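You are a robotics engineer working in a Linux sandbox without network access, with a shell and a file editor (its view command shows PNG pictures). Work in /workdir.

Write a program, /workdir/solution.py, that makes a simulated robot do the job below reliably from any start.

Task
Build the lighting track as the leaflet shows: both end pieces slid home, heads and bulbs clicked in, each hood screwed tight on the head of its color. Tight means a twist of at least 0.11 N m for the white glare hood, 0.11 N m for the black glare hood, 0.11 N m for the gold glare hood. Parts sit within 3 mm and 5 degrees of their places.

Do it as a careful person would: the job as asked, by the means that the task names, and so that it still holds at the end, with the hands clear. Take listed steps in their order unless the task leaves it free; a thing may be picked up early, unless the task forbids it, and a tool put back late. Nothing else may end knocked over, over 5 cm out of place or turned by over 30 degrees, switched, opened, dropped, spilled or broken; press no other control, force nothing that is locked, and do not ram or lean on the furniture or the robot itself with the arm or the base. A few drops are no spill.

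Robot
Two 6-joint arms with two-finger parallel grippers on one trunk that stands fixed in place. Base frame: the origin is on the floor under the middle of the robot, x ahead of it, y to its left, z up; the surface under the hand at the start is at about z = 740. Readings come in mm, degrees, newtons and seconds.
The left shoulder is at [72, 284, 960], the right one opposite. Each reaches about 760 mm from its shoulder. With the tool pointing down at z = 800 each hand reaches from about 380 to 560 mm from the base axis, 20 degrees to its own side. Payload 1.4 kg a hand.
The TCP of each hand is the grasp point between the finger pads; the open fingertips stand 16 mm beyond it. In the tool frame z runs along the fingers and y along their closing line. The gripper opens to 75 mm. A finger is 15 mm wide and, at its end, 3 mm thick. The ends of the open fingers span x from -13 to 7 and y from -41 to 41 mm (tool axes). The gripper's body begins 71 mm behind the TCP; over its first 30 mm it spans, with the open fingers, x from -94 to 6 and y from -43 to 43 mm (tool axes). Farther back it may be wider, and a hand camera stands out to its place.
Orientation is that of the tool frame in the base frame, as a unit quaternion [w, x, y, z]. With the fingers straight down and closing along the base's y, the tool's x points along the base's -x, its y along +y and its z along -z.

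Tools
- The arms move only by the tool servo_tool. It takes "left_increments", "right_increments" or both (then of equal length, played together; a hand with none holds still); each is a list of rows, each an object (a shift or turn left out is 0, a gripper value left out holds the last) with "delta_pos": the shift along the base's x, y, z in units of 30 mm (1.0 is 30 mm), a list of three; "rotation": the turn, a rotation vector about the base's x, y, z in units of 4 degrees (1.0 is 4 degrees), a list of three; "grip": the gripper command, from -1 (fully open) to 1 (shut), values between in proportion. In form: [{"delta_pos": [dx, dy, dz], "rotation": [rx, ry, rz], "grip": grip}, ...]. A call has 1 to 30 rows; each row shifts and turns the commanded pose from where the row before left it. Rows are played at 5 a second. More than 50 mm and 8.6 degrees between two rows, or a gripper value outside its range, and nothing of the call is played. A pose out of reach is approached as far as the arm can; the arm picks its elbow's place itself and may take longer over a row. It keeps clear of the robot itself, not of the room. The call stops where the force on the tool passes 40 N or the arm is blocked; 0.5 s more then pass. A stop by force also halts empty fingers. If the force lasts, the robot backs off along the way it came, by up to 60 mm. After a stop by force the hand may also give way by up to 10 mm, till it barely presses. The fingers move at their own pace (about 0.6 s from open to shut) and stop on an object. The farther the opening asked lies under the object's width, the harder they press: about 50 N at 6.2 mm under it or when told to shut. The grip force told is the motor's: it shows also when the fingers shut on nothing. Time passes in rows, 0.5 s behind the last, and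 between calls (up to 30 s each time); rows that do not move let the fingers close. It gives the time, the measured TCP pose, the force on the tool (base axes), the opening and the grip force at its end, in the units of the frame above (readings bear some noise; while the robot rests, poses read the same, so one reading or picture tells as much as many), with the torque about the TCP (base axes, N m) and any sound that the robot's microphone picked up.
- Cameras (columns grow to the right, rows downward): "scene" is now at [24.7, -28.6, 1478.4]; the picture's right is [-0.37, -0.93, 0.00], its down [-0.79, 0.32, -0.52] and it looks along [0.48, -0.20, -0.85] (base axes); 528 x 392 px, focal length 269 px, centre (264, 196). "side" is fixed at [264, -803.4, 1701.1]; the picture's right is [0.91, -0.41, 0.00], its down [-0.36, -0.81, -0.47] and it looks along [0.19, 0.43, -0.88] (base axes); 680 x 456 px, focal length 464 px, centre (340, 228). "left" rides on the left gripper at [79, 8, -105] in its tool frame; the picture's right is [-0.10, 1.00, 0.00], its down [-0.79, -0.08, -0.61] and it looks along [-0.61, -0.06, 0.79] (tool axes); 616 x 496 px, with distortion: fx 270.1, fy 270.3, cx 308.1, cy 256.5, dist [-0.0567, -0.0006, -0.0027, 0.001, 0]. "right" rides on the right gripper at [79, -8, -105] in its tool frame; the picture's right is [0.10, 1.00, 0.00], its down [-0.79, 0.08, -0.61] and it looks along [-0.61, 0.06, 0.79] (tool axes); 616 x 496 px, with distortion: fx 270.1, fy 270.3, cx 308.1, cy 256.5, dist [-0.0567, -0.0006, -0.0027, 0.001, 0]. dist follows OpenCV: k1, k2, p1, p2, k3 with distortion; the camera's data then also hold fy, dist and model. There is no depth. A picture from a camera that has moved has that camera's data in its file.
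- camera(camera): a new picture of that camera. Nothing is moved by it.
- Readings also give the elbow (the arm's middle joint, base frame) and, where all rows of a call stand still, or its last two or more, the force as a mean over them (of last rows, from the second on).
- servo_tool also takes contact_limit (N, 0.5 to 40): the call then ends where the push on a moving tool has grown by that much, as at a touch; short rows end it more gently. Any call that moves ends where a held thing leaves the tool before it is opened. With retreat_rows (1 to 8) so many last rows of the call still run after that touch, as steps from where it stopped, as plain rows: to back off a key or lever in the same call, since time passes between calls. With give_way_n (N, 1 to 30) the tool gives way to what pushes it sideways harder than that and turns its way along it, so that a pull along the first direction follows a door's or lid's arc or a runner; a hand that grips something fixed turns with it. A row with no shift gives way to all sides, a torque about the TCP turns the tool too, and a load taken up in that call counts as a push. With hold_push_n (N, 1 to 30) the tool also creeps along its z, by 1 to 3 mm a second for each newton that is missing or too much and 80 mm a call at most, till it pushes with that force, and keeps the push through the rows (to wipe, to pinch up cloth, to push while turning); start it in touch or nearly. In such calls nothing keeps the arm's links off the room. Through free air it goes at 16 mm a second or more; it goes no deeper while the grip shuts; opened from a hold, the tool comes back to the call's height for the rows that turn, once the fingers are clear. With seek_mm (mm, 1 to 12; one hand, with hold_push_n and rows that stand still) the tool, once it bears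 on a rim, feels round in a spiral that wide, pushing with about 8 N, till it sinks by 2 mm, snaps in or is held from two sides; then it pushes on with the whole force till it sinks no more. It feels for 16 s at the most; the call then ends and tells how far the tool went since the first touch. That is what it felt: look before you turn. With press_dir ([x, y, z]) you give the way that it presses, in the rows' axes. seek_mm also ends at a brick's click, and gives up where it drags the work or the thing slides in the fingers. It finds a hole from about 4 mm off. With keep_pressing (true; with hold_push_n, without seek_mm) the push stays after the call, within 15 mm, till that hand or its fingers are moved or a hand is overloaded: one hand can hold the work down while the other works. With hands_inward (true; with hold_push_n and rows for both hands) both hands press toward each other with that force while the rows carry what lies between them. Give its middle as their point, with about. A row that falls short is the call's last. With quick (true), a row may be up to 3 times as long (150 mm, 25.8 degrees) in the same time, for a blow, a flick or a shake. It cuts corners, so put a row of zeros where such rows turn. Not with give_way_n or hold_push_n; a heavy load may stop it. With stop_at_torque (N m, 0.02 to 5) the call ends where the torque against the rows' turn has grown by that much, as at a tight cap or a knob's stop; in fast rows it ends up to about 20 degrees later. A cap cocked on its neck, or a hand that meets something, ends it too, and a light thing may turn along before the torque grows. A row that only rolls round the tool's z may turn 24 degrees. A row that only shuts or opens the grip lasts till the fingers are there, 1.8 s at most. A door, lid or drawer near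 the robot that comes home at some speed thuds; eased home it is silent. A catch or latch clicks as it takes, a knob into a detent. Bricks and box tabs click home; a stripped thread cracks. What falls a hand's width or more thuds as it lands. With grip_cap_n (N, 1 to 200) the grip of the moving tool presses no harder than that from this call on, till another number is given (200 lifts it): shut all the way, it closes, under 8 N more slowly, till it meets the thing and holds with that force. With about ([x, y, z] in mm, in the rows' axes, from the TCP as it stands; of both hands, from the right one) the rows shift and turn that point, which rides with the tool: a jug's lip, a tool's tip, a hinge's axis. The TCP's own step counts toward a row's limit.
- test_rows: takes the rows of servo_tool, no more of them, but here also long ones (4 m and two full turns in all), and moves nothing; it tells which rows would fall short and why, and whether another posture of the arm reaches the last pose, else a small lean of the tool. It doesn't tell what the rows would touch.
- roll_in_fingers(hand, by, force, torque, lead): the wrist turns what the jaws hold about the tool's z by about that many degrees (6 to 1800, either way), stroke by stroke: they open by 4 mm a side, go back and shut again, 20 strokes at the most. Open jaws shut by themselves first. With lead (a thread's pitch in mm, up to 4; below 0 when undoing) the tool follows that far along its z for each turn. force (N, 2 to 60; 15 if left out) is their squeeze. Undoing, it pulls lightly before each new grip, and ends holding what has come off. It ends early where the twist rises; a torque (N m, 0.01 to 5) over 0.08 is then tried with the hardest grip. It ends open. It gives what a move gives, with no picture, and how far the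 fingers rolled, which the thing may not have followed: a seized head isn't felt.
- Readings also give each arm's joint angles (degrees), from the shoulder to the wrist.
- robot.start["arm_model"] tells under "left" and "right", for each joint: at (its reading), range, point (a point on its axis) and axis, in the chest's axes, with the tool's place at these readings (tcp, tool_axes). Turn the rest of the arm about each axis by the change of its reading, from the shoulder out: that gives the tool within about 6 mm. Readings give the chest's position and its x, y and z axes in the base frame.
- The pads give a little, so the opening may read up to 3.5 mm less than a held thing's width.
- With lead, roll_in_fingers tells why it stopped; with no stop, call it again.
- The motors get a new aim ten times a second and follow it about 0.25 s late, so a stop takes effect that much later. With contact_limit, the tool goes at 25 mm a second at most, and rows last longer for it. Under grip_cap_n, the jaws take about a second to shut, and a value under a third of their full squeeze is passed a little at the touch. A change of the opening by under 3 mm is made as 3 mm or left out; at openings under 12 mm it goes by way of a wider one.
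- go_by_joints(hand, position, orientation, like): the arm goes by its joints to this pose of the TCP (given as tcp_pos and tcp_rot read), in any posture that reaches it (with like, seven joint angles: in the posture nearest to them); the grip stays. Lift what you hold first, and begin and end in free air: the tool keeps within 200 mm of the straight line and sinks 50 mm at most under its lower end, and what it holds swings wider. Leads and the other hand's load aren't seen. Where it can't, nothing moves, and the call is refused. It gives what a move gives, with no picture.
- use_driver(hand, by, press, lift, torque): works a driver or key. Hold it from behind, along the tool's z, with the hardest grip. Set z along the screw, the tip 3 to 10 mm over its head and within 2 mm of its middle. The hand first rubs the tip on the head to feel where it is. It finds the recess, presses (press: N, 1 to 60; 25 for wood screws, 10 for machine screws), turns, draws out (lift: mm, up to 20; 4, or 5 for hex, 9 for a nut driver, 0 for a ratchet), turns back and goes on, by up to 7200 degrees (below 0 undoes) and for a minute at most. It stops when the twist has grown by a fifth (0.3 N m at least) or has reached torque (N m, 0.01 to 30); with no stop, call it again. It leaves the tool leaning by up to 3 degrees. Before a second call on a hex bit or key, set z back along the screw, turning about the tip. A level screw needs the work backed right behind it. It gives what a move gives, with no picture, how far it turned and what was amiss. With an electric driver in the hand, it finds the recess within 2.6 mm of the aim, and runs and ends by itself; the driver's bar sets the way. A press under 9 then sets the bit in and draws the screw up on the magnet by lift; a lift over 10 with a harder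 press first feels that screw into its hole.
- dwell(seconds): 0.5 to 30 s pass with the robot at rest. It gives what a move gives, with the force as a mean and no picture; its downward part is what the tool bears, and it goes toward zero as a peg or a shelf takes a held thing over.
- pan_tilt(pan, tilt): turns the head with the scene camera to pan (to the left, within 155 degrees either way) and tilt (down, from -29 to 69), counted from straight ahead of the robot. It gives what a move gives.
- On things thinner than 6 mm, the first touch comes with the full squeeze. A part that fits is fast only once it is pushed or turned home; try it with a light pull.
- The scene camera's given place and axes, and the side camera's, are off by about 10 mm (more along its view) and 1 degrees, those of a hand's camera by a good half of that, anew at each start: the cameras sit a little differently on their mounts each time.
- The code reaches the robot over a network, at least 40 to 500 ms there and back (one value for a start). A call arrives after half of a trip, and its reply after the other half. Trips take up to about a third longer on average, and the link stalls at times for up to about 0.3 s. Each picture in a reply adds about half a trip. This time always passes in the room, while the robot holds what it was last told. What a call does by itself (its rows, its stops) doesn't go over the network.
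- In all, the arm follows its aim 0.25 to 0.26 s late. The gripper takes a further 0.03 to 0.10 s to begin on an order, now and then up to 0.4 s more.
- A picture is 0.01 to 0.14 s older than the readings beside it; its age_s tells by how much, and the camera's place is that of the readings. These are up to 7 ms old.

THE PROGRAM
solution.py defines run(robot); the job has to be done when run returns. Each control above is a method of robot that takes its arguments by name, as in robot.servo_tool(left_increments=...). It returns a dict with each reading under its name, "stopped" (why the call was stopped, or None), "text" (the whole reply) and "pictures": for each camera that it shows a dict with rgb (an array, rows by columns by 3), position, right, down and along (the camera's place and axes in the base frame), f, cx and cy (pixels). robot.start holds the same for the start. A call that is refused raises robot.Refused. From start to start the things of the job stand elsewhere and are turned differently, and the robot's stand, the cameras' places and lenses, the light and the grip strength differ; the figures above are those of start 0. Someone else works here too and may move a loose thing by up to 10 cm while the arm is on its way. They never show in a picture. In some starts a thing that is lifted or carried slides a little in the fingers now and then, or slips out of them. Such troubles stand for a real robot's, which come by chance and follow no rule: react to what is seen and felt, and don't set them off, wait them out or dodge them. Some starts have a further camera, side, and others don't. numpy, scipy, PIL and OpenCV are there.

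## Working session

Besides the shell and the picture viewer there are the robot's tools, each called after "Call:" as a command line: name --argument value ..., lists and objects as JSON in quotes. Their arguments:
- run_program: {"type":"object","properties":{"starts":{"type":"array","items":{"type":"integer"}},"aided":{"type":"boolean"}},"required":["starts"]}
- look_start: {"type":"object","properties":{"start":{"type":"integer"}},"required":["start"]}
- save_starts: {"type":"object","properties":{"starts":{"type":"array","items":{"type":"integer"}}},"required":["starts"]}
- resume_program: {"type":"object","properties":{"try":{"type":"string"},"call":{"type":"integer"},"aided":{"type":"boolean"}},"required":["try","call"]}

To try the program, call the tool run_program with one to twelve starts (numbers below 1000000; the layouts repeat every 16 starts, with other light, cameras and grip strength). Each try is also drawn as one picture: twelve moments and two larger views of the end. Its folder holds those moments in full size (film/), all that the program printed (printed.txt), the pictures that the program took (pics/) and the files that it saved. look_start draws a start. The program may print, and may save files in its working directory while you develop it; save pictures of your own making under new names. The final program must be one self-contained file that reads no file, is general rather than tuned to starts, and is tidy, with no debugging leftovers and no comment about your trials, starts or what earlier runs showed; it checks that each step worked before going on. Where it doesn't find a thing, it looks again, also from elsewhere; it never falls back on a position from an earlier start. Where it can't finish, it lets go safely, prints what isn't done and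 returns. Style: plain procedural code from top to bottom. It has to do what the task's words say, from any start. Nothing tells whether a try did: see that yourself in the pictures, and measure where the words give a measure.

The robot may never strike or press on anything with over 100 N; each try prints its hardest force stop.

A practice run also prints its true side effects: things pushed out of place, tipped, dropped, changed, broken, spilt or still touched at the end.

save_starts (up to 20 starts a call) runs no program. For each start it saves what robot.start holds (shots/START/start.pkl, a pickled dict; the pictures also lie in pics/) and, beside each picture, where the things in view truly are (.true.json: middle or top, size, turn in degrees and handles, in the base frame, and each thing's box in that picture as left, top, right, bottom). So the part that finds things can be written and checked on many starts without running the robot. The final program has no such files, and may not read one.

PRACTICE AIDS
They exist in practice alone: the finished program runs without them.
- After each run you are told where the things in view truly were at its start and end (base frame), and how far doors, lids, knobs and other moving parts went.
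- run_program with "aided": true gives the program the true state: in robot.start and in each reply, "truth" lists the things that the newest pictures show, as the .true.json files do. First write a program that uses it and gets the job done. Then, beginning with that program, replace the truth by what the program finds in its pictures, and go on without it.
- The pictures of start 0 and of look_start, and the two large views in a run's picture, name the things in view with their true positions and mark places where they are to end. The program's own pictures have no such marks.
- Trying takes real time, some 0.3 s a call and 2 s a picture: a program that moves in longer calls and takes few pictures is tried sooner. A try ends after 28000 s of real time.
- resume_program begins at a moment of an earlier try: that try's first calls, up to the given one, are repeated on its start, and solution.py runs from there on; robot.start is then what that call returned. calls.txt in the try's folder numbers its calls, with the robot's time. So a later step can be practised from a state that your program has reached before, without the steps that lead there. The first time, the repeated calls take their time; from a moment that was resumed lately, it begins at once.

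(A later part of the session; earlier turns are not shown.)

```bash
cd /workdir; cat src/s5_motion.py src/s6_survey.py
```

```text
# ---------------------------------------------------------------- clearance

OPEN = 75.0
FAR = 40.0   # clearances are not told apart beyond this
CHEST = model([box(-250, 175, -430, 430, TABLE, 868, 'black', step=200)])
HAND_POINTS = {}


def hand_points(hand, width):
    """Points on the fingers and balls round the rest of the hand: rows of x, y, z, radius in the tool frame."""
    key = (hand, round(width))
    if key not in HAND_POINTS:
        rows = []
        for z in (16, 8, 0, -10, -20, -32, -45, -58):
            back = np.interp(z, (-58, 13, 16), (-72, -6.5, -5))
            thick = np.interp(z, (-58, -13, 16), (27, 7.7, 2.6))
            for x in np.linspace(back, 6.6, int((6.6 - back) / 11) + 2):
                rows += [(x, s * (width / 2 + y), z, 0) for s in (1, -1) for y in (0, thick)]
        half = max(36, width / 2 + 18)
        rows += [(x, y, -76, 11) for x in np.linspace(-85, -2, 6) for y in np.linspace(-half, half, 7)]
        rows += [(-44, 0, z, 34) for z in (-105, -135, -165, -195)]
        rows += [(x, 4 * SIDE[hand], -114, 10) for x in (0, 15, 30, 45, 60)]
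        HAND_POINTS[key] = np.array(rows)
    camera = apply(camera_mount(hand, ARM[hand]['errors']), np.stack(grid((-15, 0, 15), (-9, 0, 9), (-3, -19)), -1))
    return np.vstack([HAND_POINTS[key], np.pad(camera, ((0, 0), (0, 1)), constant_values=5)]).astype(np.float32)


def skin(shape):
    """Points all over a model, as rows of x, y, z, 0."""
    if 'skin' not in shape:
        rows = [shape['edges'][::3, :3]]
        a = np.arange(16) * np.pi / 8
        for r0, z0, r1, z1, _, _ in shape['cones']:
            rows += [np.c_[r * np.cos(a), r * np.sin(a), z + 0 * a] for r, z in np.linspace((r0, z0), (r1, z1), 4)[1:-1]]
        shape['skin'] = np.pad(np.vstack(rows), ((0, 0), (0, 1))).astype(np.float32)
    return shape['skin']


def room(poses, balls, obstacles, floor=TABLE):
    """For each pose, the least clearance of the balls that ride on it from the floor and from the obstacles."""
    points, radii = balls[:, :3], balls[:, 3]
    least = np.minimum((poses[:, 2, :3] @ points.T - radii).min(1) + poses[:, 2, 3] - floor, FAR)
    extent = (length(points) + radii).max()
    for obstacle in obstacles:
        hull, local = obstacle['model']['hull'], inverse(obstacle['T']) @ poses
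        middle, half = (hull.max(0) + hull.min(0)) / 2, (hull.max(0) - hull.min(0)) / 2
        near = np.nonzero((least > -15) & (length(np.maximum(abs(place(local) - middle) - half, 0)) < extent + FAR))[0]
        for first in range(0, len(near), 500):
            rows = near[first:first + 500]
            X = apply(local[rows], points)
            i, j = np.nonzero((abs(X - middle) - half).max(-1) - radii < least[rows, None])
            if len(i):
                np.minimum.at(least, rows[i], gap(obstacle['model'], X[i, j]) - radii[j])
    return least


def obstacles_for(hand, *left_out):
    return known_things(*left_out) + [dict(model=CHEST, T=arm_base(hand, ARM[hand]['errors']))]


def arm_room(hand, q, floor):
    """Clearance of the hand, its load and the wrist at each row of joint angles."""
    arm = ARM[hand]
    balls, load = hand_points(hand, width_of(hand)), arm['load']
    if load:
        carried = skin(load['model']).copy()
        carried[:, :3] = apply(arm['hold'], carried[:, :3])
        balls = np.vstack([balls, carried])
    obstacles = obstacles_for(hand, load)
    wrist = arm_base(hand, arm['errors']) @ arm_frames(hand, q)[3]
    return np.minimum(room(true_tool(hand, q, arm['errors']), balls, obstacles, floor),
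                      room(wrist, np.array([[0, 0, 0, 45.0], [0, 0, -60, 40]]), obstacles, floor))


# ---------------------------------------------------------------- moving

ROBOT = {}
FRICTION = np.array([0.06, 0.3, 0.25, 0.35, 0.45, 0.48])   # how far each joint trails its aim
CRUISE = TABLE + 62   # journeys pass above every loose part


class Setback(Exception):
    """A step did not work out and has to be planned anew."""


def command(name, **arguments):
    try:
        reply = getattr(ROBOT['robot'], name)(**arguments)
    except ROBOT['robot'].Refused as refusal:
        raise Setback(f'{name} was refused: {refusal}') from None
    if 'left_tcp_pos' in reply:
        ROBOT['reading'] = reply
    return reply


def joints_of(hand):
    """The joint angles, worked out from the tool's reading, which is the finer one."""
    reading = ROBOT['reading']
    w, x, y, z = reading[hand + '_tcp_rot']
    told = np.delete(np.array(reading[hand + '_joint angles'], float), 2)
    q = nominal_joints(hand, pose(Rotation.from_quat([x, y, z, w]).as_matrix(), reading[hand + '_tcp_pos']))
    return q if abs(q - told).max() < 0.5 else told


def width_of(hand):
    return float(ROBOT['reading'][hand + '_width'])


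def tool_of(hand):
    return true_tool(hand, joints_of(hand), ARM[hand]['errors'])


def joints_for(hand, T):
    return true_joints(hand, T, ARM[hand]['errors'])


def rows_for(poses):
    steps = between(poses[:-1], poses[1:])
    return [{'delta_pos': (s[:3] / 30).tolist(), 'rotation': (s[3:] / 4).tolist()} for s in steps]


def note_lag(hand, aim):
    """Keeps how far the joints' aims lie ahead of the joints; friction bounds that."""
    ARM[hand]['lag'] = np.clip(aim - joints_of(hand), -2 * FRICTION, 2 * FRICTION)


def play(hand, path, rest=1, **options):
    """Plays rows of joint angles, aiming ahead by the joints' friction. Gives the last reply."""
    q = joints_of(hand)
    lag = ARM[hand]['lag']
    aims = [q + lag]
    for step, target in zip(np.diff(np.vstack([q, path]), axis=0), path):
        lag = np.where(abs(step) > 0.03, np.clip(lag + 6 * step, -FRICTION, FRICTION), lag)
        aims.append(target + lag)
    aims = np.array(aims + aims[-1:] * rest)
    rows = rows_for(nominal_tool(hand, aims))
    for first in range(0, len(rows), 30):
        reply = command('servo_tool', **{hand + '_increments': rows[first:first + 30]}, **options)
        if reply['stopped']:
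            break
    note_lag(hand, aims[-1] if not reply['stopped'] else joints_of(hand))
    return reply


def paced(hand, waypoints, pace):
    """Rows along a line through joint waypoints, eased in and out, at up to pace mm a row."""
    dense = np.vstack([waypoints[:1]] + [np.linspace(a, b, 13)[1:] for a, b in zip(waypoints, waypoints[1:])])
    poses = nominal_tool(hand, dense)
    steps = between(poses[:-1], poses[1:])
    effort = np.r_[0, np.cumsum(np.maximum(length(steps[:, :3]), 5.6 * length(steps[:, 3:])) + 1e-9)]
    count = int(np.ceil(effort[-1] / pace)) + (2 if effort[-1] > pace else 0)
    speeds = np.minimum(np.minimum(np.arange(count) + 1, np.arange(count, 0, -1) * 0.6), 2)
    speeds = speeds if speeds.max() / speeds.sum() * effort[-1] <= pace * 1.1 else np.ones(count)
    marks = np.cumsum(speeds) / speeds.sum() * effort[-1]
    return np.stack([np.interp(marks, effort, column) for column in dense.T], -1)


def line_to(hand, T):
    """Joint waypoints of the straight way from where the tool is to T."""
    start = tool_of(hand)
    step = between(start, T)
    count = int(max(length(step[:3]) / 15, length(step[3:]) / 4)) + 2
    waypoints = joints_for(hand, nudged(start, np.linspace(0, 1, count)[:, None] * step))
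    if joint_margin(waypoints[1:]).min() < 0.7:
        raise Setback('a pose is out of reach')
    return waypoints


def move_straight(hand, T, pace=20.0, **options):
    return play(hand, paced(hand, line_to(hand, T), pace), **options)


def settle(hand, T, tolerance=0.8):
    """Trims the tool onto T."""
    for _ in range(3):
        miss = between(tool_of(hand), T)
        if length(miss[:3]) < tolerance and length(miss[3:]) < 0.5 * tolerance:
            return
        move_straight(hand, T, 8)


def route(hand, goal):
    """Joint waypoints to the goal that keep the hand and its load clear, or None."""
    start = joints_of(hand)
    ends = arm_room(hand, np.array([start, goal]), CRUISE)

    def spare(waypoints):
        dense = np.vstack([np.linspace(a, b, int(abs(b - a).max() / 2.5) + 2) for a, b in zip(waypoints, waypoints[1:])])
        tips = place(nominal_tool(hand, dense))
        wanted = np.minimum(np.minimum(ends[0] - 3 + 0.12 * length(tips - tips[0]), ends[1] - 3 + 0.12 * length(tips - tips[-1])), 22)
        return (arm_room(hand, dense, CRUISE) - wanted).min()

    def raised(q, height):
        T = true_tool(hand, q, ARM[hand]['errors'])
        inward = unit((shoulder(hand) - place(T)) * [1, 1, 0])
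        options = joints_for(hand, offset(np.array([0, 0, height]) + np.arange(0, 1.6, 0.3)[:, None] * height * inward) @ T)
        return options[np.argmax(np.minimum(joint_margin(options), 3))]

    tries = [[start, goal]]
    for height in (30, 60, 100, 150):
        tries += [[start, raised((start + goal) / 2, height), goal], [start, raised(start, height), raised(goal, height), goal]]
    for height in (40, 90) * 20:
        via = raised(np.clip((start + goal) / 2 + RANDOM.normal(0, 18, 6), JOINT_LOW + 8, JOINT_HIGH - 8), 100)
        tries.append([start, raised(start, height), via, raised(goal, height), goal])
    for waypoints in map(np.array, tries):
        if joint_margin(waypoints[1:]).min() > 1 and spare(waypoints) >= 0:
            return waypoints
    return None


def travel(hand, goal):
    """Takes the hand to the joint angles by a clear way, with the other hand parked."""
    other = HANDS[hand == 'left']
    if not ARM[other]['parked'] and not ARM[hand].get('parking'):
        park(other)
    ARM[hand]['parked'] = False
    for _ in range(3):
        waypoints = route(hand, goal)
        if waypoints is None:
            raise Setback('no clear way')
        reply = play(hand, paced(hand, waypoints, 30 if ARM[hand]['load'] else 40), rest=2)
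        if ARM[hand]['load'] and reply['stopped']:
            raise Setback(f'stopped on the way: {reply["stopped"]}')
        if abs(joints_of(hand) - goal).max() < 2.5:
            return
    raise Setback('the arm does not get there')


def park(hand):
    """Swings the arm out to its own side, clear of the other arm and of the head camera's sight."""
    ARM[hand]['parking'] = True
    try:
        travel(hand, nominal_joints(hand, shift(150, 580 * SIDE[hand], 1010) @ rz(72 * SIDE[hand]) @ DOWN))
    finally:
        ARM[hand]['parking'] = False
    ARM[hand]['parked'] = True


def set_grip(hand, width, **options):
    grip = float(np.clip(1 - 2 * width / OPEN, -1, 1))
    return command('servo_tool', **{hand + '_increments': [{'grip': grip}]}, **options)


def look(hand):
    view = make_view(command('camera', camera=hand)['pictures'][hand], hand)
    view.update(q=joints_of(hand), width=width_of(hand))
    pose_view(view)
    sort_tones(view)
    return view


def look_from_head(pan=0):
    command('pan_tilt', pan=pan, tilt=55)
    view = make_view(command('camera', camera='scene')['pictures']['scene'], 'scene')
    covered = np.zeros(view['inside'].shape, np.uint8)
    paint(covered, view, CHEST, np.eye(4), {'black': 1})
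    view['clear'] = view['inside'] & (covered == 0)
    sort_tones(view)
    return view


# ---------------------------------------------------------------- survey

SCENE = {}


def add_things():
    names = [('track', 'track', 'white'), ('leaflet', 'leaflet', 'white'), ('head block', 'head block', 'wood'),
             ('bulb block', 'bulb block', 'wood'), ('power feed', 'feed', 'white'), ('end cap', 'cap', 'white')]
    for i, colour in enumerate(COLOURS):
        names += [(f'{colour} head', 'head', colour), (f'bulb {i + 1}', 'bulb', 'white'), (f'{colour} hood', 'hood', colour)]
    for name, kind, colour in names:
        THINGS[name] = dict(name=name, kind=kind, colour=colour, model=make_model(kind, colour), T=None, fitted=False, shunned=0.0)
    track = THINGS['track']
    THINGS['power feed'].update(base=track, seat=shift(0, TRACK_HALF + 20.2, 25) @ rz(-90))
    THINGS['end cap'].update(base=track, seat=shift(0, -TRACK_HALF - 3.1, 25) @ rz(-90))
    for i, colour in enumerate(COLOURS):
        head = THINGS[f'{colour} head']
        head.update(base=track, seat=shift(0, (1 - i) * SLOT_PITCH, TRACK_TOP + 34) @ rz(90))
        THINGS[f'bulb {i + 1}'].update(base=head, seat=shift(0, 0, 34))
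        THINGS[f'{colour} hood'].update(base=head, seat=shift(0, 0, 59.1))


def find_table(view):
    """The outline of the table top, from the head camera's picture."""
    x, y = np.meshgrid(np.arange(150, 1200, 10.0), np.arange(-1200, 1200, 10.0))
    spots = np.dstack([x, y, 0 * x + TABLE])
    top = (sample(view['tones']['table'], project(view, spots)[0]) > 0) & in_sight(view, spots)
    _, labels, stats, _ = cv2.connectedComponentsWithStats(cv2.erode(top.astype(np.uint8), np.ones((3, 3), np.uint8)))
    top = labels == 1 + stats[1:, cv2.CC_STAT_AREA].argmax()
    SCENE['table'] = ConvexHull(np.c_[x[top], y[top]]).equations


def table_margin(points):
    """How far inside the table's outline points lie."""
    return -(points[..., :2] @ SCENE['table'][:, :2].T + SCENE['table'][:, 2]).max(-1) + 10


def over_table(view, z, margin):
    """The pixels that look at the level z at least the margin inside the table's outline."""
    h, w = view['clear'].shape
    pixels = np.dstack(np.meshgrid(np.arange(1.5, w, 4), np.arange(1.5, h, 4)))
    inside = table_margin(on_level(view, pixels, z)) > margin
    return cv2.resize(inside.astype(np.uint8), (w, h), interpolation=cv2.INTER_NEAREST) > 0


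def find_leaflet(views):
    """Finds the leaflet, which stands behind the track, by its pale outline against the table."""
    leaflet = THINGS['leaflet']
    rough = leaflet['T'] is None
    T = offset(place(THINGS['track']['T']) + [330, 0, 133]) @ rz(-90) @ rx(64) if rough else leaflet['T']
    edges = np.r_[np.stack(grid(np.linspace(-200, 200, 15), -148, 0, 0, -1, 0), -1),
                  np.stack(grid(-210, np.linspace(-138, 60, 9), 0, -1, 0, 0), -1),
                  np.stack(grid(210, np.linspace(-138, 60, 9), 0, 1, 0, 0), -1)]
    views = sorted(views, key=lambda view: -in_sight(view, apply(T, edges[:, :3])).sum() / length(place(view['T']) - place(T)))[:6]
    for step in (14, 7, 3) if rough else (7, 3):
        x, y, yaw = grid(*[np.arange(-10, 11) * step] * 2, np.arange(-8, 9) * step / 3)
        poses = offset(place(T)) @ shift(x, y, 0) @ rz(yaw) @ offset(-place(T)) @ T
        contrast = sum(side * sample(view['tones']['table'] * view['clear'], project(view, apply(poses, edges[:, :3] + side * step * edges[:, 3:]))[0]).sum(1)
                       for view in views for side in (1, -1))
        T = poses[contrast.argmax()]
    leaflet['T'] = T


def viewpoints(hand):
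    """Many joint poses at which the hand hangs well above the table, with the camera's poses."""
    count, s = 6000, SIDE[hand]
    swing = RANDOM.uniform(-75, 70, count)
    lean = RANDOM.uniform(0, 360, count)
    tools = (offset(shoulder(hand) * [1, 1, 0]) @ rz(s * swing) @ shift(RANDOM.uniform(230, 560, count), 0, RANDOM.uniform(880, 1010, count))
             @ rz(lean) @ ry(RANDOM.uniform(0, 45, count)) @ rz(RANDOM.uniform(-110, 110, count) - lean) @ DOWN)
    q = joints_for(hand, tools)
    q = q[(joint_margin(q) > 9) & (q[:, 2] > 42) & (place(tools)[:, 0] > 240)]
    q = q[arm_room(hand, q, CRUISE + 20) >= FAR]
    return q, true_camera(hand, q, ARM[hand]['errors'])


def sight_quality(hand, cameras, points):
    """How well each camera pose shows each point, from 0 to 1."""
    blank = dict(SCENE['lens', hand], T=camera_mount(hand, ARM[hand]['errors']), tool=np.eye(4), width=OPEN)
    mask_gripper(blank)
    blank.update(T=np.eye(4), clear=cv2.erode(blank['clear'].astype(np.uint8), np.ones((41, 41), np.uint8)) > 0)
    local = apply(inverse(cameras), points)
    distance = length(local)
    steep = (place(cameras)[:, None, 2] - points[:, 2]) / distance
    return in_sight(blank, local) * np.clip((700 - distance) / 350, 0, 1) * np.clip((steep - 0.3) / 0.4, 0, 1)


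def journey_cost(hand, q):
    return abs(q - joints_of(hand)).max(-1) / 100 + 0.6 * ARM[hand]['parked']


def calibrate(hand):
    """Looks at the track from the poses that tell most about the arm's errors. Gives the views."""
    track = THINGS['track']
    q, cameras = viewpoints(hand)
    line = apply(track['T'], np.stack(grid(0, np.arange(-270, 271, 30), 20), -1))
    sight = sight_quality(hand, cameras, line).mean(1)
    good = np.argsort(sight)[::-1][:max(40, min(500, (sight > 0.55 * sight.max()).sum()))]
    q, sight, views = q[good], sight[good], []
    for _ in range(12):
        known = len(ARM[hand]['sightings'])
        if known >= 7:
            break
        news = np.linalg.slogdet(camera_spread(hand, q))[1] if known else 0
        pick = np.argmax(0.5 * news + (4 if known else 12) * sight - 0.7 * journey_cost(hand, q))
        goal, q, sight = q[pick], np.delete(q, pick, 0), np.delete(sight, pick)
        try:
            travel(hand, goal)
        except Setback:
            continue
        view = look(hand)
        if known < 3:
            fit_fingers(view)
            solve_arm(hand)
            pose_view(view)
        sight_track(view)
        views.append(view)
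    if len(ARM[hand]['sightings']) < 3:
        raise Setback(f'the {hand} camera does not find the track')
    for view in views:
        pose_view(view)
    return views


def table_cells():
    cells = np.stack(grid(np.arange(190, 850, 30.0), np.arange(-1000, 1000, 30.0), TABLE + 20), -1)
    reach = np.minimum(*(length((cells - shoulder(hand))[:, :2]) for hand in HANDS))
    return cells[(table_margin(cells) > -30) & (reach < 780)]


def coverage(view, cells):
    return sight_quality(view['camera'], view['T'][None], cells)[0]


def look_further(cells, weights, seen):
    """Takes the view that best shows the weighted cells that are not yet well seen. Gives it in a list."""
    options = []
    for hand in HANDS:
        if not ARM[hand]['load']:
            q, cameras = viewpoints(hand)
            gain = np.maximum(sight_quality(hand, cameras[:800], cells) - seen, 0) @ weights
            worth = gain / (2 + journey_cost(hand, q[:800]))
            options.append((worth.max(), hand, q[worth.argmax()]))
    _, hand, goal = max(options, key=lambda option: option[0])
    try:
        if width_of(hand) < OPEN - 3:
            set_grip(hand, OPEN)
        travel(hand, goal)
    except Setback:
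        return []
    return [look(hand)]


def begin(robot):
    ROBOT.update(robot=robot, reading=robot.start)
    add_things()
    for hand in HANDS:
        ARM[hand].update(lag=np.zeros(6), load=None, hold=None, parked=False)
        lens = make_view(command('camera', camera=hand)['pictures'][hand], hand)
        SCENE['lens', hand] = {key: lens[key] for key in ('f', 'centre', 'inside')}
    for hand in sorted(HANDS, key=lambda h: -SIDE[h] * place(tool_of(h))[1]):
        park(hand)
    for pan in (0, 25, -25):
        view = look_from_head(pan)
        if find_track(view):
            find_table(view)
            find_leaflet([view])
            return view
    raise Setback('the track is not to be seen')
```

```bash
cd /workdir; cat src/s7_finding.py src/s8_planning.py
```

```text
# ---------------------------------------------------------------- finding the loose things

RESTS = {   # the ways a thing may lie, the usual one first
    'head block': [rx(0)], 'bulb block': [rx(0)],
    'feed': [rx(0), rx(180), rx(90), rx(-90), ry(-90)],
    'cap': [rx(0), rx(180), rx(90), rx(-90), ry(90)],
    'head': [rx(74), rx(92) @ rz(90), rx(180), rx(58), rx(90), rx(108), rx(75) @ rz(90)],
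    'bulb': [rx(0), rx(66.2), rx(180)],
    'hood': [rx(0), rx(90), rx(180)]}
STEADY_RESTS = {'feed': 5, 'cap': 5, 'head': 2, 'bulb': 1, 'hood': 2}   # so many of them serve for setting a part down
ROUND = ('bulb', 'hood')


def alike_turns(kind, step=15):
    """The turns that leave a thing of this kind looking the same."""
    return rz(np.arange(0, 360, step if kind in ROUND else 180 if kind == 'head' else 360))


def resting(thing, turns):
    """The turned poses, set down on the table at the origin."""
    return shift(0, 0, TABLE - apply(turns, thing['model']['hull'])[..., 2].min(-1)) @ turns


def levelled(thing, T):
    """The pose set exactly on the table, if it is all but one of the thing's firm rests."""
    for rest in RESTS[thing['kind']][:2 if thing['kind'] == 'head' else None]:
        ups = rest[2, :3] @ alike_turns(thing['kind'], 1)[:, :3, :3]
        up = T[:3, :3] @ ups[angle_between(ups, T[2, :3]).argmin()]
        flat = nudged(T, np.r_[0, 0, 0, np.degrees(np.cross(up, UP))])
        drop = apply(flat, thing['model']['hull'])[:, 2].min() - TABLE
        if angle_between(up, UP) < 4 and abs(drop) < 4:
            return shift(0, 0, -drop) @ flat
    return T


def loose_evidence(view, others):
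    """Evidence for things on the table; what lies beyond its edges tells nothing."""
    if 'zone' not in view:
        top = cv2.erode(((view['tones']['table'] > 50) & view['clear'] & over_table(view, TABLE, -40)).astype(np.uint8), np.ones((5, 5)))
        view['zone'] = np.zeros_like(top)
        if top.any():
            cv2.fillConvexPoly(view['zone'], cv2.convexHull(cv2.findNonZero(top)), 1)
    maps = {tone: np.where(view['zone'], m, np.minimum(m, 0)) for tone, m in evidence(view, others).items()}
    maps['any'] = np.maximum.reduce([np.maximum(m, 0) for m in maps.values()])
    return maps


def blobs(views, maps, tone):
    """Places just over the table that show the tone from most sides, the plainest first."""
    x, y = np.meshgrid(np.arange(150, 950, 5.0), np.arange(-1000, 1000, 5.0))
    spots = np.dstack([x, y, 0 * x + TABLE + 18])
    votes, weights = 0, 0.05
    for view, view_maps in zip(views, maps):
        weight = in_sight(view, spots) * (300 / np.maximum(length(spots - place(view['T'])), 300)) ** 3
        votes = votes + weight * np.maximum(sample(view_maps[tone], project(view, spots)[0]), 0)
        weights = weights + weight
    votes = cv2.GaussianBlur(votes / weights * (table_margin(spots) > -15), (0, 0), 1.6)
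    peaks = (votes > 0.25) & (votes == cv2.dilate(votes, np.ones((11, 11), np.uint8)))
    return spots[peaks][np.argsort(-votes[peaks])]


def best_views(views, spot, radius, others, count):
    """The indices of the views that show the spot's surroundings best."""
    ball = spot + radius * np.stack(grid((-1, 0, 1), (-1, 0, 1), (-0.3, 0.4)), -1) * 0.7
    marks = []
    for view in views:
        eye = place(view['T'])
        free = in_sight(view, ball)
        for other in others:
            if free.any() and length(place(other['T']) - spot) < other['model']['radius'] + 150:
                free &= ~hidden(other['model'], apply(inverse(other['T']), eye), apply(inverse(other['T']), ball)) | (ball[:, 2] < spot[2])
        marks.append(free.mean() ** 3 * (eye[2] - spot[2]) / max(length(eye - spot), 220) ** 2)
    return [i for i in np.argsort(marks)[::-1][:count] if marks[i] > 0.12 * max(marks)]


def match_level(views, maps, shape, poses, cell, slide):
    """Slides the model along the table from each pose, by up to slide cells, against all views at once.

    Gives the poses found, best first, the area that each explains, and its share of the model's area.
    """
    tones = sorted({s['tone'] for s in [*shape['solids'], *shape['marks']]})
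    inks = {t: tuple(float(t == name) for name in tones) for t in tones}
    middle, half = place(poses).mean(0), int(shape['radius'] / cell + 30 / cell + 2)
    span = np.arange(-half - slide, half + slide + 1) * cell
    spots = middle + np.dstack([*np.meshgrid(span, -span), np.zeros((len(span),) * 2)])
    size, spectra, areas = [fft.next_fast_len(len(span), True)] * 2, 0, 0
    for view, view_maps in zip(views, maps):
        eye, pixels = place(view['T']), project(view, spots)[0].astype(np.float32)
        from_above = dict(T=offset(eye) @ rx(180), f=(eye - middle)[2] / cell, centre=half + (eye - middle)[:2] * [1, -1] / cell)
        field = np.array([cv2.remap(view_maps[t], pixels, None, cv2.INTER_LINEAR) for t in tones])
        stencils = np.zeros((len(poses), len(tones), 2 * half + 1, 2 * half + 1), np.float32)
        for stencil, T in zip(stencils, poses):
            canvas = np.zeros((4 * half + 2, 4 * half + 2, len(tones)), np.float32)
            paint(canvas, from_above, shape, T, inks, 0, 2)
            stencil[:] = np.atleast_3d(cv2.resize(canvas, stencil.shape[1:], interpolation=cv2.INTER_AREA)).transpose(2, 0, 1)
        spectra = spectra + (fft.rfft2(field, size) * fft.rfft2(stencils, size).conj()).sum(1)
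        areas = areas + stencils.sum((1, 2, 3))
    tables = fft.irfft2(spectra, size)[:, :2 * slide + 1, :2 * slide + 1].reshape(len(poses), -1)
    v, u = np.divmod(tables.argmax(1), 2 * slide + 1)
    scores = tables.max(1)
    order = np.argsort(-scores)
    found = shift((u - slide) * cell, (slide - v) * cell, 0) @ poses
    return found[order], scores[order] * cell ** 2 / len(views), (scores / np.maximum(areas, 1))[order]


def guesses(views, maps, thing, spot):
    """Rough poses of the thing near the spot, as pairs of a score and a pose."""
    shape, found = thing['model'], []
    for k, rest in enumerate(RESTS[thing['kind']]):
        upright = thing['kind'] in ROUND and abs(rest[2, 2]) > 0.99
        turns = rz(np.arange(0, 180 if 'block' in thing['kind'] else 360, 360 if upright else 15.0)) @ rest
        poses, scores, shares = match_level(views[:3], maps[:3], shape, offset(spot * [1, 1, 0]) @ resting(thing, turns),
                                            shape['radius'] / 12, 11)
        apart = angle_between(poses[:, :3, 0], poses[0, :3, 0]) > 60
        found += [(scores[i] * (0.9 if k else 1), poses[i]) for i in {0, apart.argmax()} if shares[i] > 0.3]
    found.sort(key=lambda guess: -guess[0])
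    return [guess for guess in found[:4] if guess[0] > 0.8 * found[0][0]]


def judge(views, maps, thing, T, others):
    """Fits the thing to the views from the pose T on, and tells how well it then suits them."""
    fit = fit_jointly(views, thing['model'], T, spring(8, 8, 8, 8, 8, 8), others)
    total, telling, _ = np.sum([agreement(view, m, thing['model'], L) * (length(place(view['T']) - place(T)) / view['f']) ** 2
                                for view, m, L in zip(views, maps, fit['local'])], 0)
    lowest = apply(fit['T'], thing['model']['hull'])[:, 2].min() - TABLE
    fit.update(purity=total / max(telling, 1), score=max(total, 0) / len(views) * fit['support'] ** 2)
    fit['good'] = fit['support'] > 0.42 and fit['purity'] > 0.5 and -6 < lowest < 45 and fit['count'] > 25
    return fit


def refine(views, maps, thing, T, others):
    """The best fit from a rough pose; the thing may lean on something or stand on it."""
    shape = thing['model']
    fits = [judge(views, maps, thing, T, others)]
    if fits[0]['support'] < 0.7:
        for size in (1, 0.6, 0.3):
            steps = RANDOM.normal(0, size, (24, 6)) * [0, 0, 7, 8, 8, 8] * ([1, 1, 0, 0, 0, 1] if 'block' in thing['kind'] else 1)
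            poses = nudged(T, np.vstack([np.zeros(6), steps]))
            poses[:, 2, 3] += np.maximum(TABLE - 1 - apply(poses, shape['hull'])[..., 2].min(-1), 0)
            T = match_level(views, maps, shape, poses, min(shape['radius'] / 20, 4), 6)[0][0]
        fits.append(judge(views, maps, thing, T, others))
    return max(fits, key=lambda fit: (fit['good'], fit['score']))


def find_things(views):
    """Looks in the views for all loose things that have no pose, the largest first."""
    for tone in ('wood', 'gold', 'black', 'white'):
        trials = {}
        while True:
            wanted = {t['kind']: t for t in THINGS.values() if t['T'] is None and t['colour'] == tone and t['kind'] in RESTS}
            if not wanted:
                break
            others = known_things()
            maps = [loose_evidence(view, others) for view in views]
            queue = []
            for spot in blobs(views, maps, tone)[:14]:
                for kind, thing in wanted.items():
                    chosen = best_views(views, spot, min(thing['model']['radius'], 100), others, 4)
                    sight = [views[i] for i in chosen], [maps[i] for i in chosen], thing
                    if chosen and (kind, *spot) not in trials:
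                        trials[(kind, *spot)] = dict(guesses=guesses(*sight, spot))
                    if chosen and trials[(kind, *spot)]['guesses']:
                        queue.append((trials[(kind, *spot)], sight))
            best = None
            for trial, sight in sorted(queue, key=lambda entry: -entry[0]['guesses'][0][0]):
                if best and trial['guesses'][0][0] < 0.8 * best[2]:
                    break
                if 'fit' not in trial:
                    trial['fit'] = max((refine(*sight, T, others) for _, T in trial['guesses']), key=lambda fit: (fit['good'], fit['score']))
                if trial['fit']['good'] and (not best or trial['fit']['score'] > best[0]['score']):
                    best = trial['fit'], sight[2], trial['guesses'][0][0]
            if not best:
                break
            best[1].update(T=levelled(best[1], best[0]['T']), shunned=0.0)
            trials = {key: trial for key, trial in trials.items() if length(np.array(key[1:]) - place(best[0]['T'])) > 100}


def missing_things():
    return [t for t in THINGS.values() if t['T'] is None and t['kind'] in RESTS]


def search(views):
    """Looks further around, with the given views to begin with, until every loose thing is found."""
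    views, cells = list(views), table_cells()
    weights = 0.3 + sum(4 * np.exp(-0.5 * (length(cells - t['last']) / 100) ** 2) for t in missing_things() if 'last' in t) + 0 * cells[:, 0]
    for attempt in range(8):
        if views:
            find_things(views)
        if not missing_things():
            return
        if attempt % 3 == 1:
            for hand in HANDS:
                park(hand)
            overview = look_from_head()
            for tone in {t['colour'] for t in missing_things()}:
                for spot in blobs([overview], [loose_evidence(overview, known_things())], tone)[:8]:
                    weights = weights + 6 * np.exp(-0.5 * (length(cells - spot) / 40) ** 2)
        for _ in range(2):
            seen = np.max([0 * weights] + [coverage(view, cells) for view in views[-8:] if attempt > 3] + [coverage(view, cells) for view in views if attempt <= 3], 0)
            views += look_further(cells, weights, seen)


# ---------------------------------------------------------------- planning
# A grasp is a tool pose in a thing's frame. A stance is a tool pose in the work frame.

PAD = 9.5        # the middle of the fingers' contact lies this far beyond the TCP
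HOVER = 55.0     # the tool comes in from this far off
REGRASP = 5.0    # the cost of setting a part down on its way
ENTRY = {'feed': (-22, 0, 1), 'cap': (22, 0, 1), 'head': (0, 0, 20), 'bulb': (0, 0, 42), 'hood': (0, 0, 32)}


def opening_for(width):
    return min(OPEN, width + 17)


def grasp_sites(kind):
    """Where a part can be pinched: a frame that closes along its y, the width, a cost, and whether it can be fitted so."""
    if kind == 'head':
        return ([(shift(0, 0, 20) @ rz(a), 58, 0, True) for a in range(0, 180, 30)]
                + [(shift(0, 0, z) @ rz(a), 58, 1, False) for a in range(15, 180, 15) for z in (13, 30)]
                + [(shift(0, y, -24) @ rz(90), 62, 1.5, False) for y in (-8, 0, 8)]
                + [(shift(x, 0, -24), 32, 2, False) for x in (-15, 0, 15)]
                + [(shift(0, 0, -5) @ rz(a), 14, 4, False) for a in range(0, 180, 30)])
    if kind == 'bulb':
        return [(shift(0, 0, 18.5), 50, 0, True)]
    if kind == 'hood':
        return [(shift(0, 0, 6), 58, 0, True), (shift(0, 0, 16), 58, 1, False)]
    middle = -9 if kind == 'feed' else 9
    sites = [(shift(middle, 0, 0) @ rz(a), 36, 0, True) for a in (0, 180)]
    sites += [(shift(middle, 0, z) @ rz(a + skew), 36, 2 + abs(skew) / 6, False) for a in (0, 180) for z in (0, 6) for skew in (-24, -12, 0, 12, 24)]
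    if kind == 'feed':
        return sites + [(shift(-8, 0, 9) @ rz(a), 56, 6, False) for a in (90, 270)]
    return sites + [(rz(a + skew), 38, 2 + abs(skew) / 6, False) for a in (90, 270) for skew in (-12, 0, 12)]


def grasps(thing):
    """The ways to hold a part, and the turns that leave the part alike."""
    shape, kind = thing['model'], thing['kind']
    if 'grasps' not in shape:
        rows, itself = [], [dict(model=shape, T=np.eye(4))]
        for site, width, cost, final in grasp_sites(kind):
            tools = site @ ry(np.arange(-175, 181, 10 if kind == 'head' else 5)) @ DOWN @ shift(0, 0, -PAD)
            closed = hand_points('left', width + (1 if kind == 'head' else 14))
            rows += [(T, width, cost, final) for T in tools[room(tools, closed, itself, -1e3) > 0]]
        shape['grasps'] = dict(zip(('poses', 'widths', 'costs', 'final'), map(np.array, zip(*rows))))
        shape['grasps']['alike'] = alike_turns(kind)
    return shape['grasps']


def hover(tools):
    return offset(HOVER * unit(UP - tools[..., :3, 2])) @ tools


def stance_costs(hand, tools, width, obstacles, way=()):
    """How awkward each stance is, with the hover over it and the given shifts from it; inf where it can't be taken."""
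    lean = angle_between(tools[:, :3, 2], np.negative(UP))
    costs = np.where(lean < 68, (lean / 45) ** 2, np.inf)
    stages = [lambda T: T, hover] + [lambda T, step=step: offset(step) @ T for step in way]
    margin, spare = np.full(len(tools), 14.0), np.full(len(tools), 10.0)
    for stage in stages:
        i = np.nonzero((margin > 3) & (costs < np.inf))[0]
        margin[i] = np.minimum(margin[i], joint_margin(joints_for(hand, stage(tools[i]))))
    for stage in stages + [lambda T: (T + hover(T)) / 2]:
        i = np.nonzero((margin > 3) & (spare > 1.5) & (costs < np.inf))[0]
        spare[i] = np.minimum(spare[i], room(stage(tools[i]), hand_points(hand, opening_for(width)), obstacles))
    return np.where((margin > 3) & (spare > 1.5), costs + ((14 - margin) / 6) ** 2 + ((10 - spare) / 5) ** 2, np.inf)


def grasp_costs(hand, thing, poses, obstacles, among=True, way=()):
    """Stance costs for the part at each pose, by pose, turn that leaves it alike, and grasp."""
    table = grasps(thing)
    costs = np.full((len(poses), len(table['alike']), len(table['poses'])), np.inf)
    for width in set(table['widths']):
        some = (table['widths'] == width) & among
        tools = poses[:, None, None] @ table['alike'][:, None] @ table['poses'][some]
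        costs[:, :, some] = stance_costs(hand, tools.reshape(-1, 4, 4), width, obstacles, way).reshape(tools.shape[:3])
    return costs


def home_of(thing):
    """The pose in which the part belongs."""
    return thing['base']['T'] @ thing['seat']


def way_in(thing):
    """Shifts from the part's home: to where it enters, and to over that."""
    entry = home_of(thing)[:3, :3] @ ENTRY[thing['kind']]
    return [entry, entry + [0, 0, 40 if thing['kind'] in ('feed', 'cap') else 18]]


def home_costs(hand, thing, obstacles):
    """The cost of fitting the part with each grasp, by turn that leaves it alike and grasp."""
    table, home = grasps(thing), home_of(thing)
    costs = grasp_costs(hand, thing, home[None], obstacles, table['final'], way_in(thing))[0]
    if thing['kind'] in ('feed', 'cap'):
        costs[:, room(home @ table['poses'], hand_points(hand, 31), [THINGS['track']]) < 1.5] = np.inf
    if thing['kind'] == 'hood':
        costs = np.max([np.roll(costs, k, 0) for k in range(4)], 0)
    return costs


def free_places(thing, rests):
    """Poses on open stretches of the table in which the part could be set down."""
    cells = table_cells()
    cells = cells[(table_margin(cells) > 70) & (cells[:, 0] > 235)]
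    spare = np.min([gap(t['model'], apply(inverse(t['T']), cells)) - 35 * (t['kind'] in ('track', 'leaflet'))
                    for t in known_things(thing)], 0)
    reach = np.sort([length((cells - shoulder(hand))[:, :2]) for hand in HANDS], 0)
    worth = np.minimum(spare, 110) - 0.3 * abs(reach[0] - 370) - 0.1 * np.minimum(reach[1], 600)
    spots = []
    for i in np.argsort(-worth):
        if spare[i] > thing['model']['radius'] + 15 and reach[0, i] < 560 and all(length(cells[i] - s) > 85 for s in spots):
            spots.append(cells[i])
    turns = np.concatenate([rz(np.arange(0, 360, 360 if thing['kind'] in ROUND and abs(rest[2, 2]) > 0.99 else 30)) @ rest for rest in rests])
    return (offset(np.array(spots[:18]).reshape(-1, 3) * [1, 1, 0])[:, None] @ resting(thing, turns)).reshape(-1, 4, 4)


def plan(thing, ignored=(), aside=False):
    """The first leg of the part's way home, or with aside to any free place: hand, grasp, pose to set it down in.

    The last is None where the leg ends at the part's home. Gives None if there is no way.
    """
    table = grasps(thing)
    obstacles = {hand: obstacles_for(hand, thing, *ignored) for hand in HANDS}
    taking = np.array([grasp_costs(h, thing, thing['T'][None], obstacles[h])[0] for h in HANDS]) + table['costs'] + thing['shunned']
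    fitting = np.array([home_costs(h, thing, obstacles[h]).min(0) for h in HANDS]) + (np.inf if aside else 0)
    if taking.min() == np.inf or (fitting.min() == np.inf and not aside):
        return None
    to_go, setting = fitting, None
    for rests, enough in ((1, REGRASP + 2), (STEADY_RESTS[thing['kind']], 1e3)):
        if (taking.min(1) + to_go).min() < enough:
            break
        places = free_places(thing, RESTS[thing['kind']][:rests])
        if not len(places):
            break
        first = np.minimum(taking.min(1), 1e6)
        among = (first <= np.sort(first.ravel())[:12].max()) & (first < 1e6) | (table['final'] | (rests > 1)) & (not aside)
        there = np.array([grasp_costs(h, thing, places, obstacles[h], some).min(1) for h, some in zip(HANDS, among)]) + table['costs']
        for _ in range(4):
            onward = np.zeros(len(places)) if aside else (there + to_go[:, None]).min((0, 2))
            setting = there + onward[:, None] + REGRASP
            to_go = np.minimum(fitting, setting.min(1))
    total = taking + to_go[:, None]
    if total.min() == np.inf:
        return None
    h, k, g = np.unravel_index(total.argmin(), total.shape)
    rest = None if fitting[h, g] <= to_go[h, g] else places[setting[h, :, g].argmin()]
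    return dict(hand=HANDS[h], grasp=table['alike'][k] @ table['poses'][g], width=table['widths'][g], rest=rest, index=(h, k, g), cost=total.min())


def in_the_way(thing):
    """A loose part that lies where this one has to go in."""
    track = np.array([offset(step * f) @ home_of(thing) for step in way_in(thing) for f in (0, 0.5, 1)])
    return next((t for t in loose_parts(thing) if room(track, skin(thing['model']), [t], 0).min() < 5), None)


def loose_parts(*left_out):
    return [t for t in known_things(*left_out) if t['kind'] in ENTRY and not t['fitted']]


def next_leg(thing):
    """The part to move next, so that this one gets home, and its leg."""
    blocker = in_the_way(thing)
    leg = None if blocker else plan(thing)
    if leg:
        return thing, leg
    near = sorted(loose_parts(thing), key=lambda t: min(length(place(t['T']) - place(T)) for T in (thing['T'], home_of(thing))))[:4]
    suspects = [blocker] if blocker else [t for t in near if plan(thing, [t])] or near
    for suspect in suspects + sorted(loose_parts(suspects[0]), key=lambda t: length(place(t['T']) - place(suspects[0]['T'])))[:2]:
        leg = plan(suspect, aside=True)
        if leg:
            return suspect, leg
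    raise Setback(f'no way to take the {thing["name"]} to its place')
```

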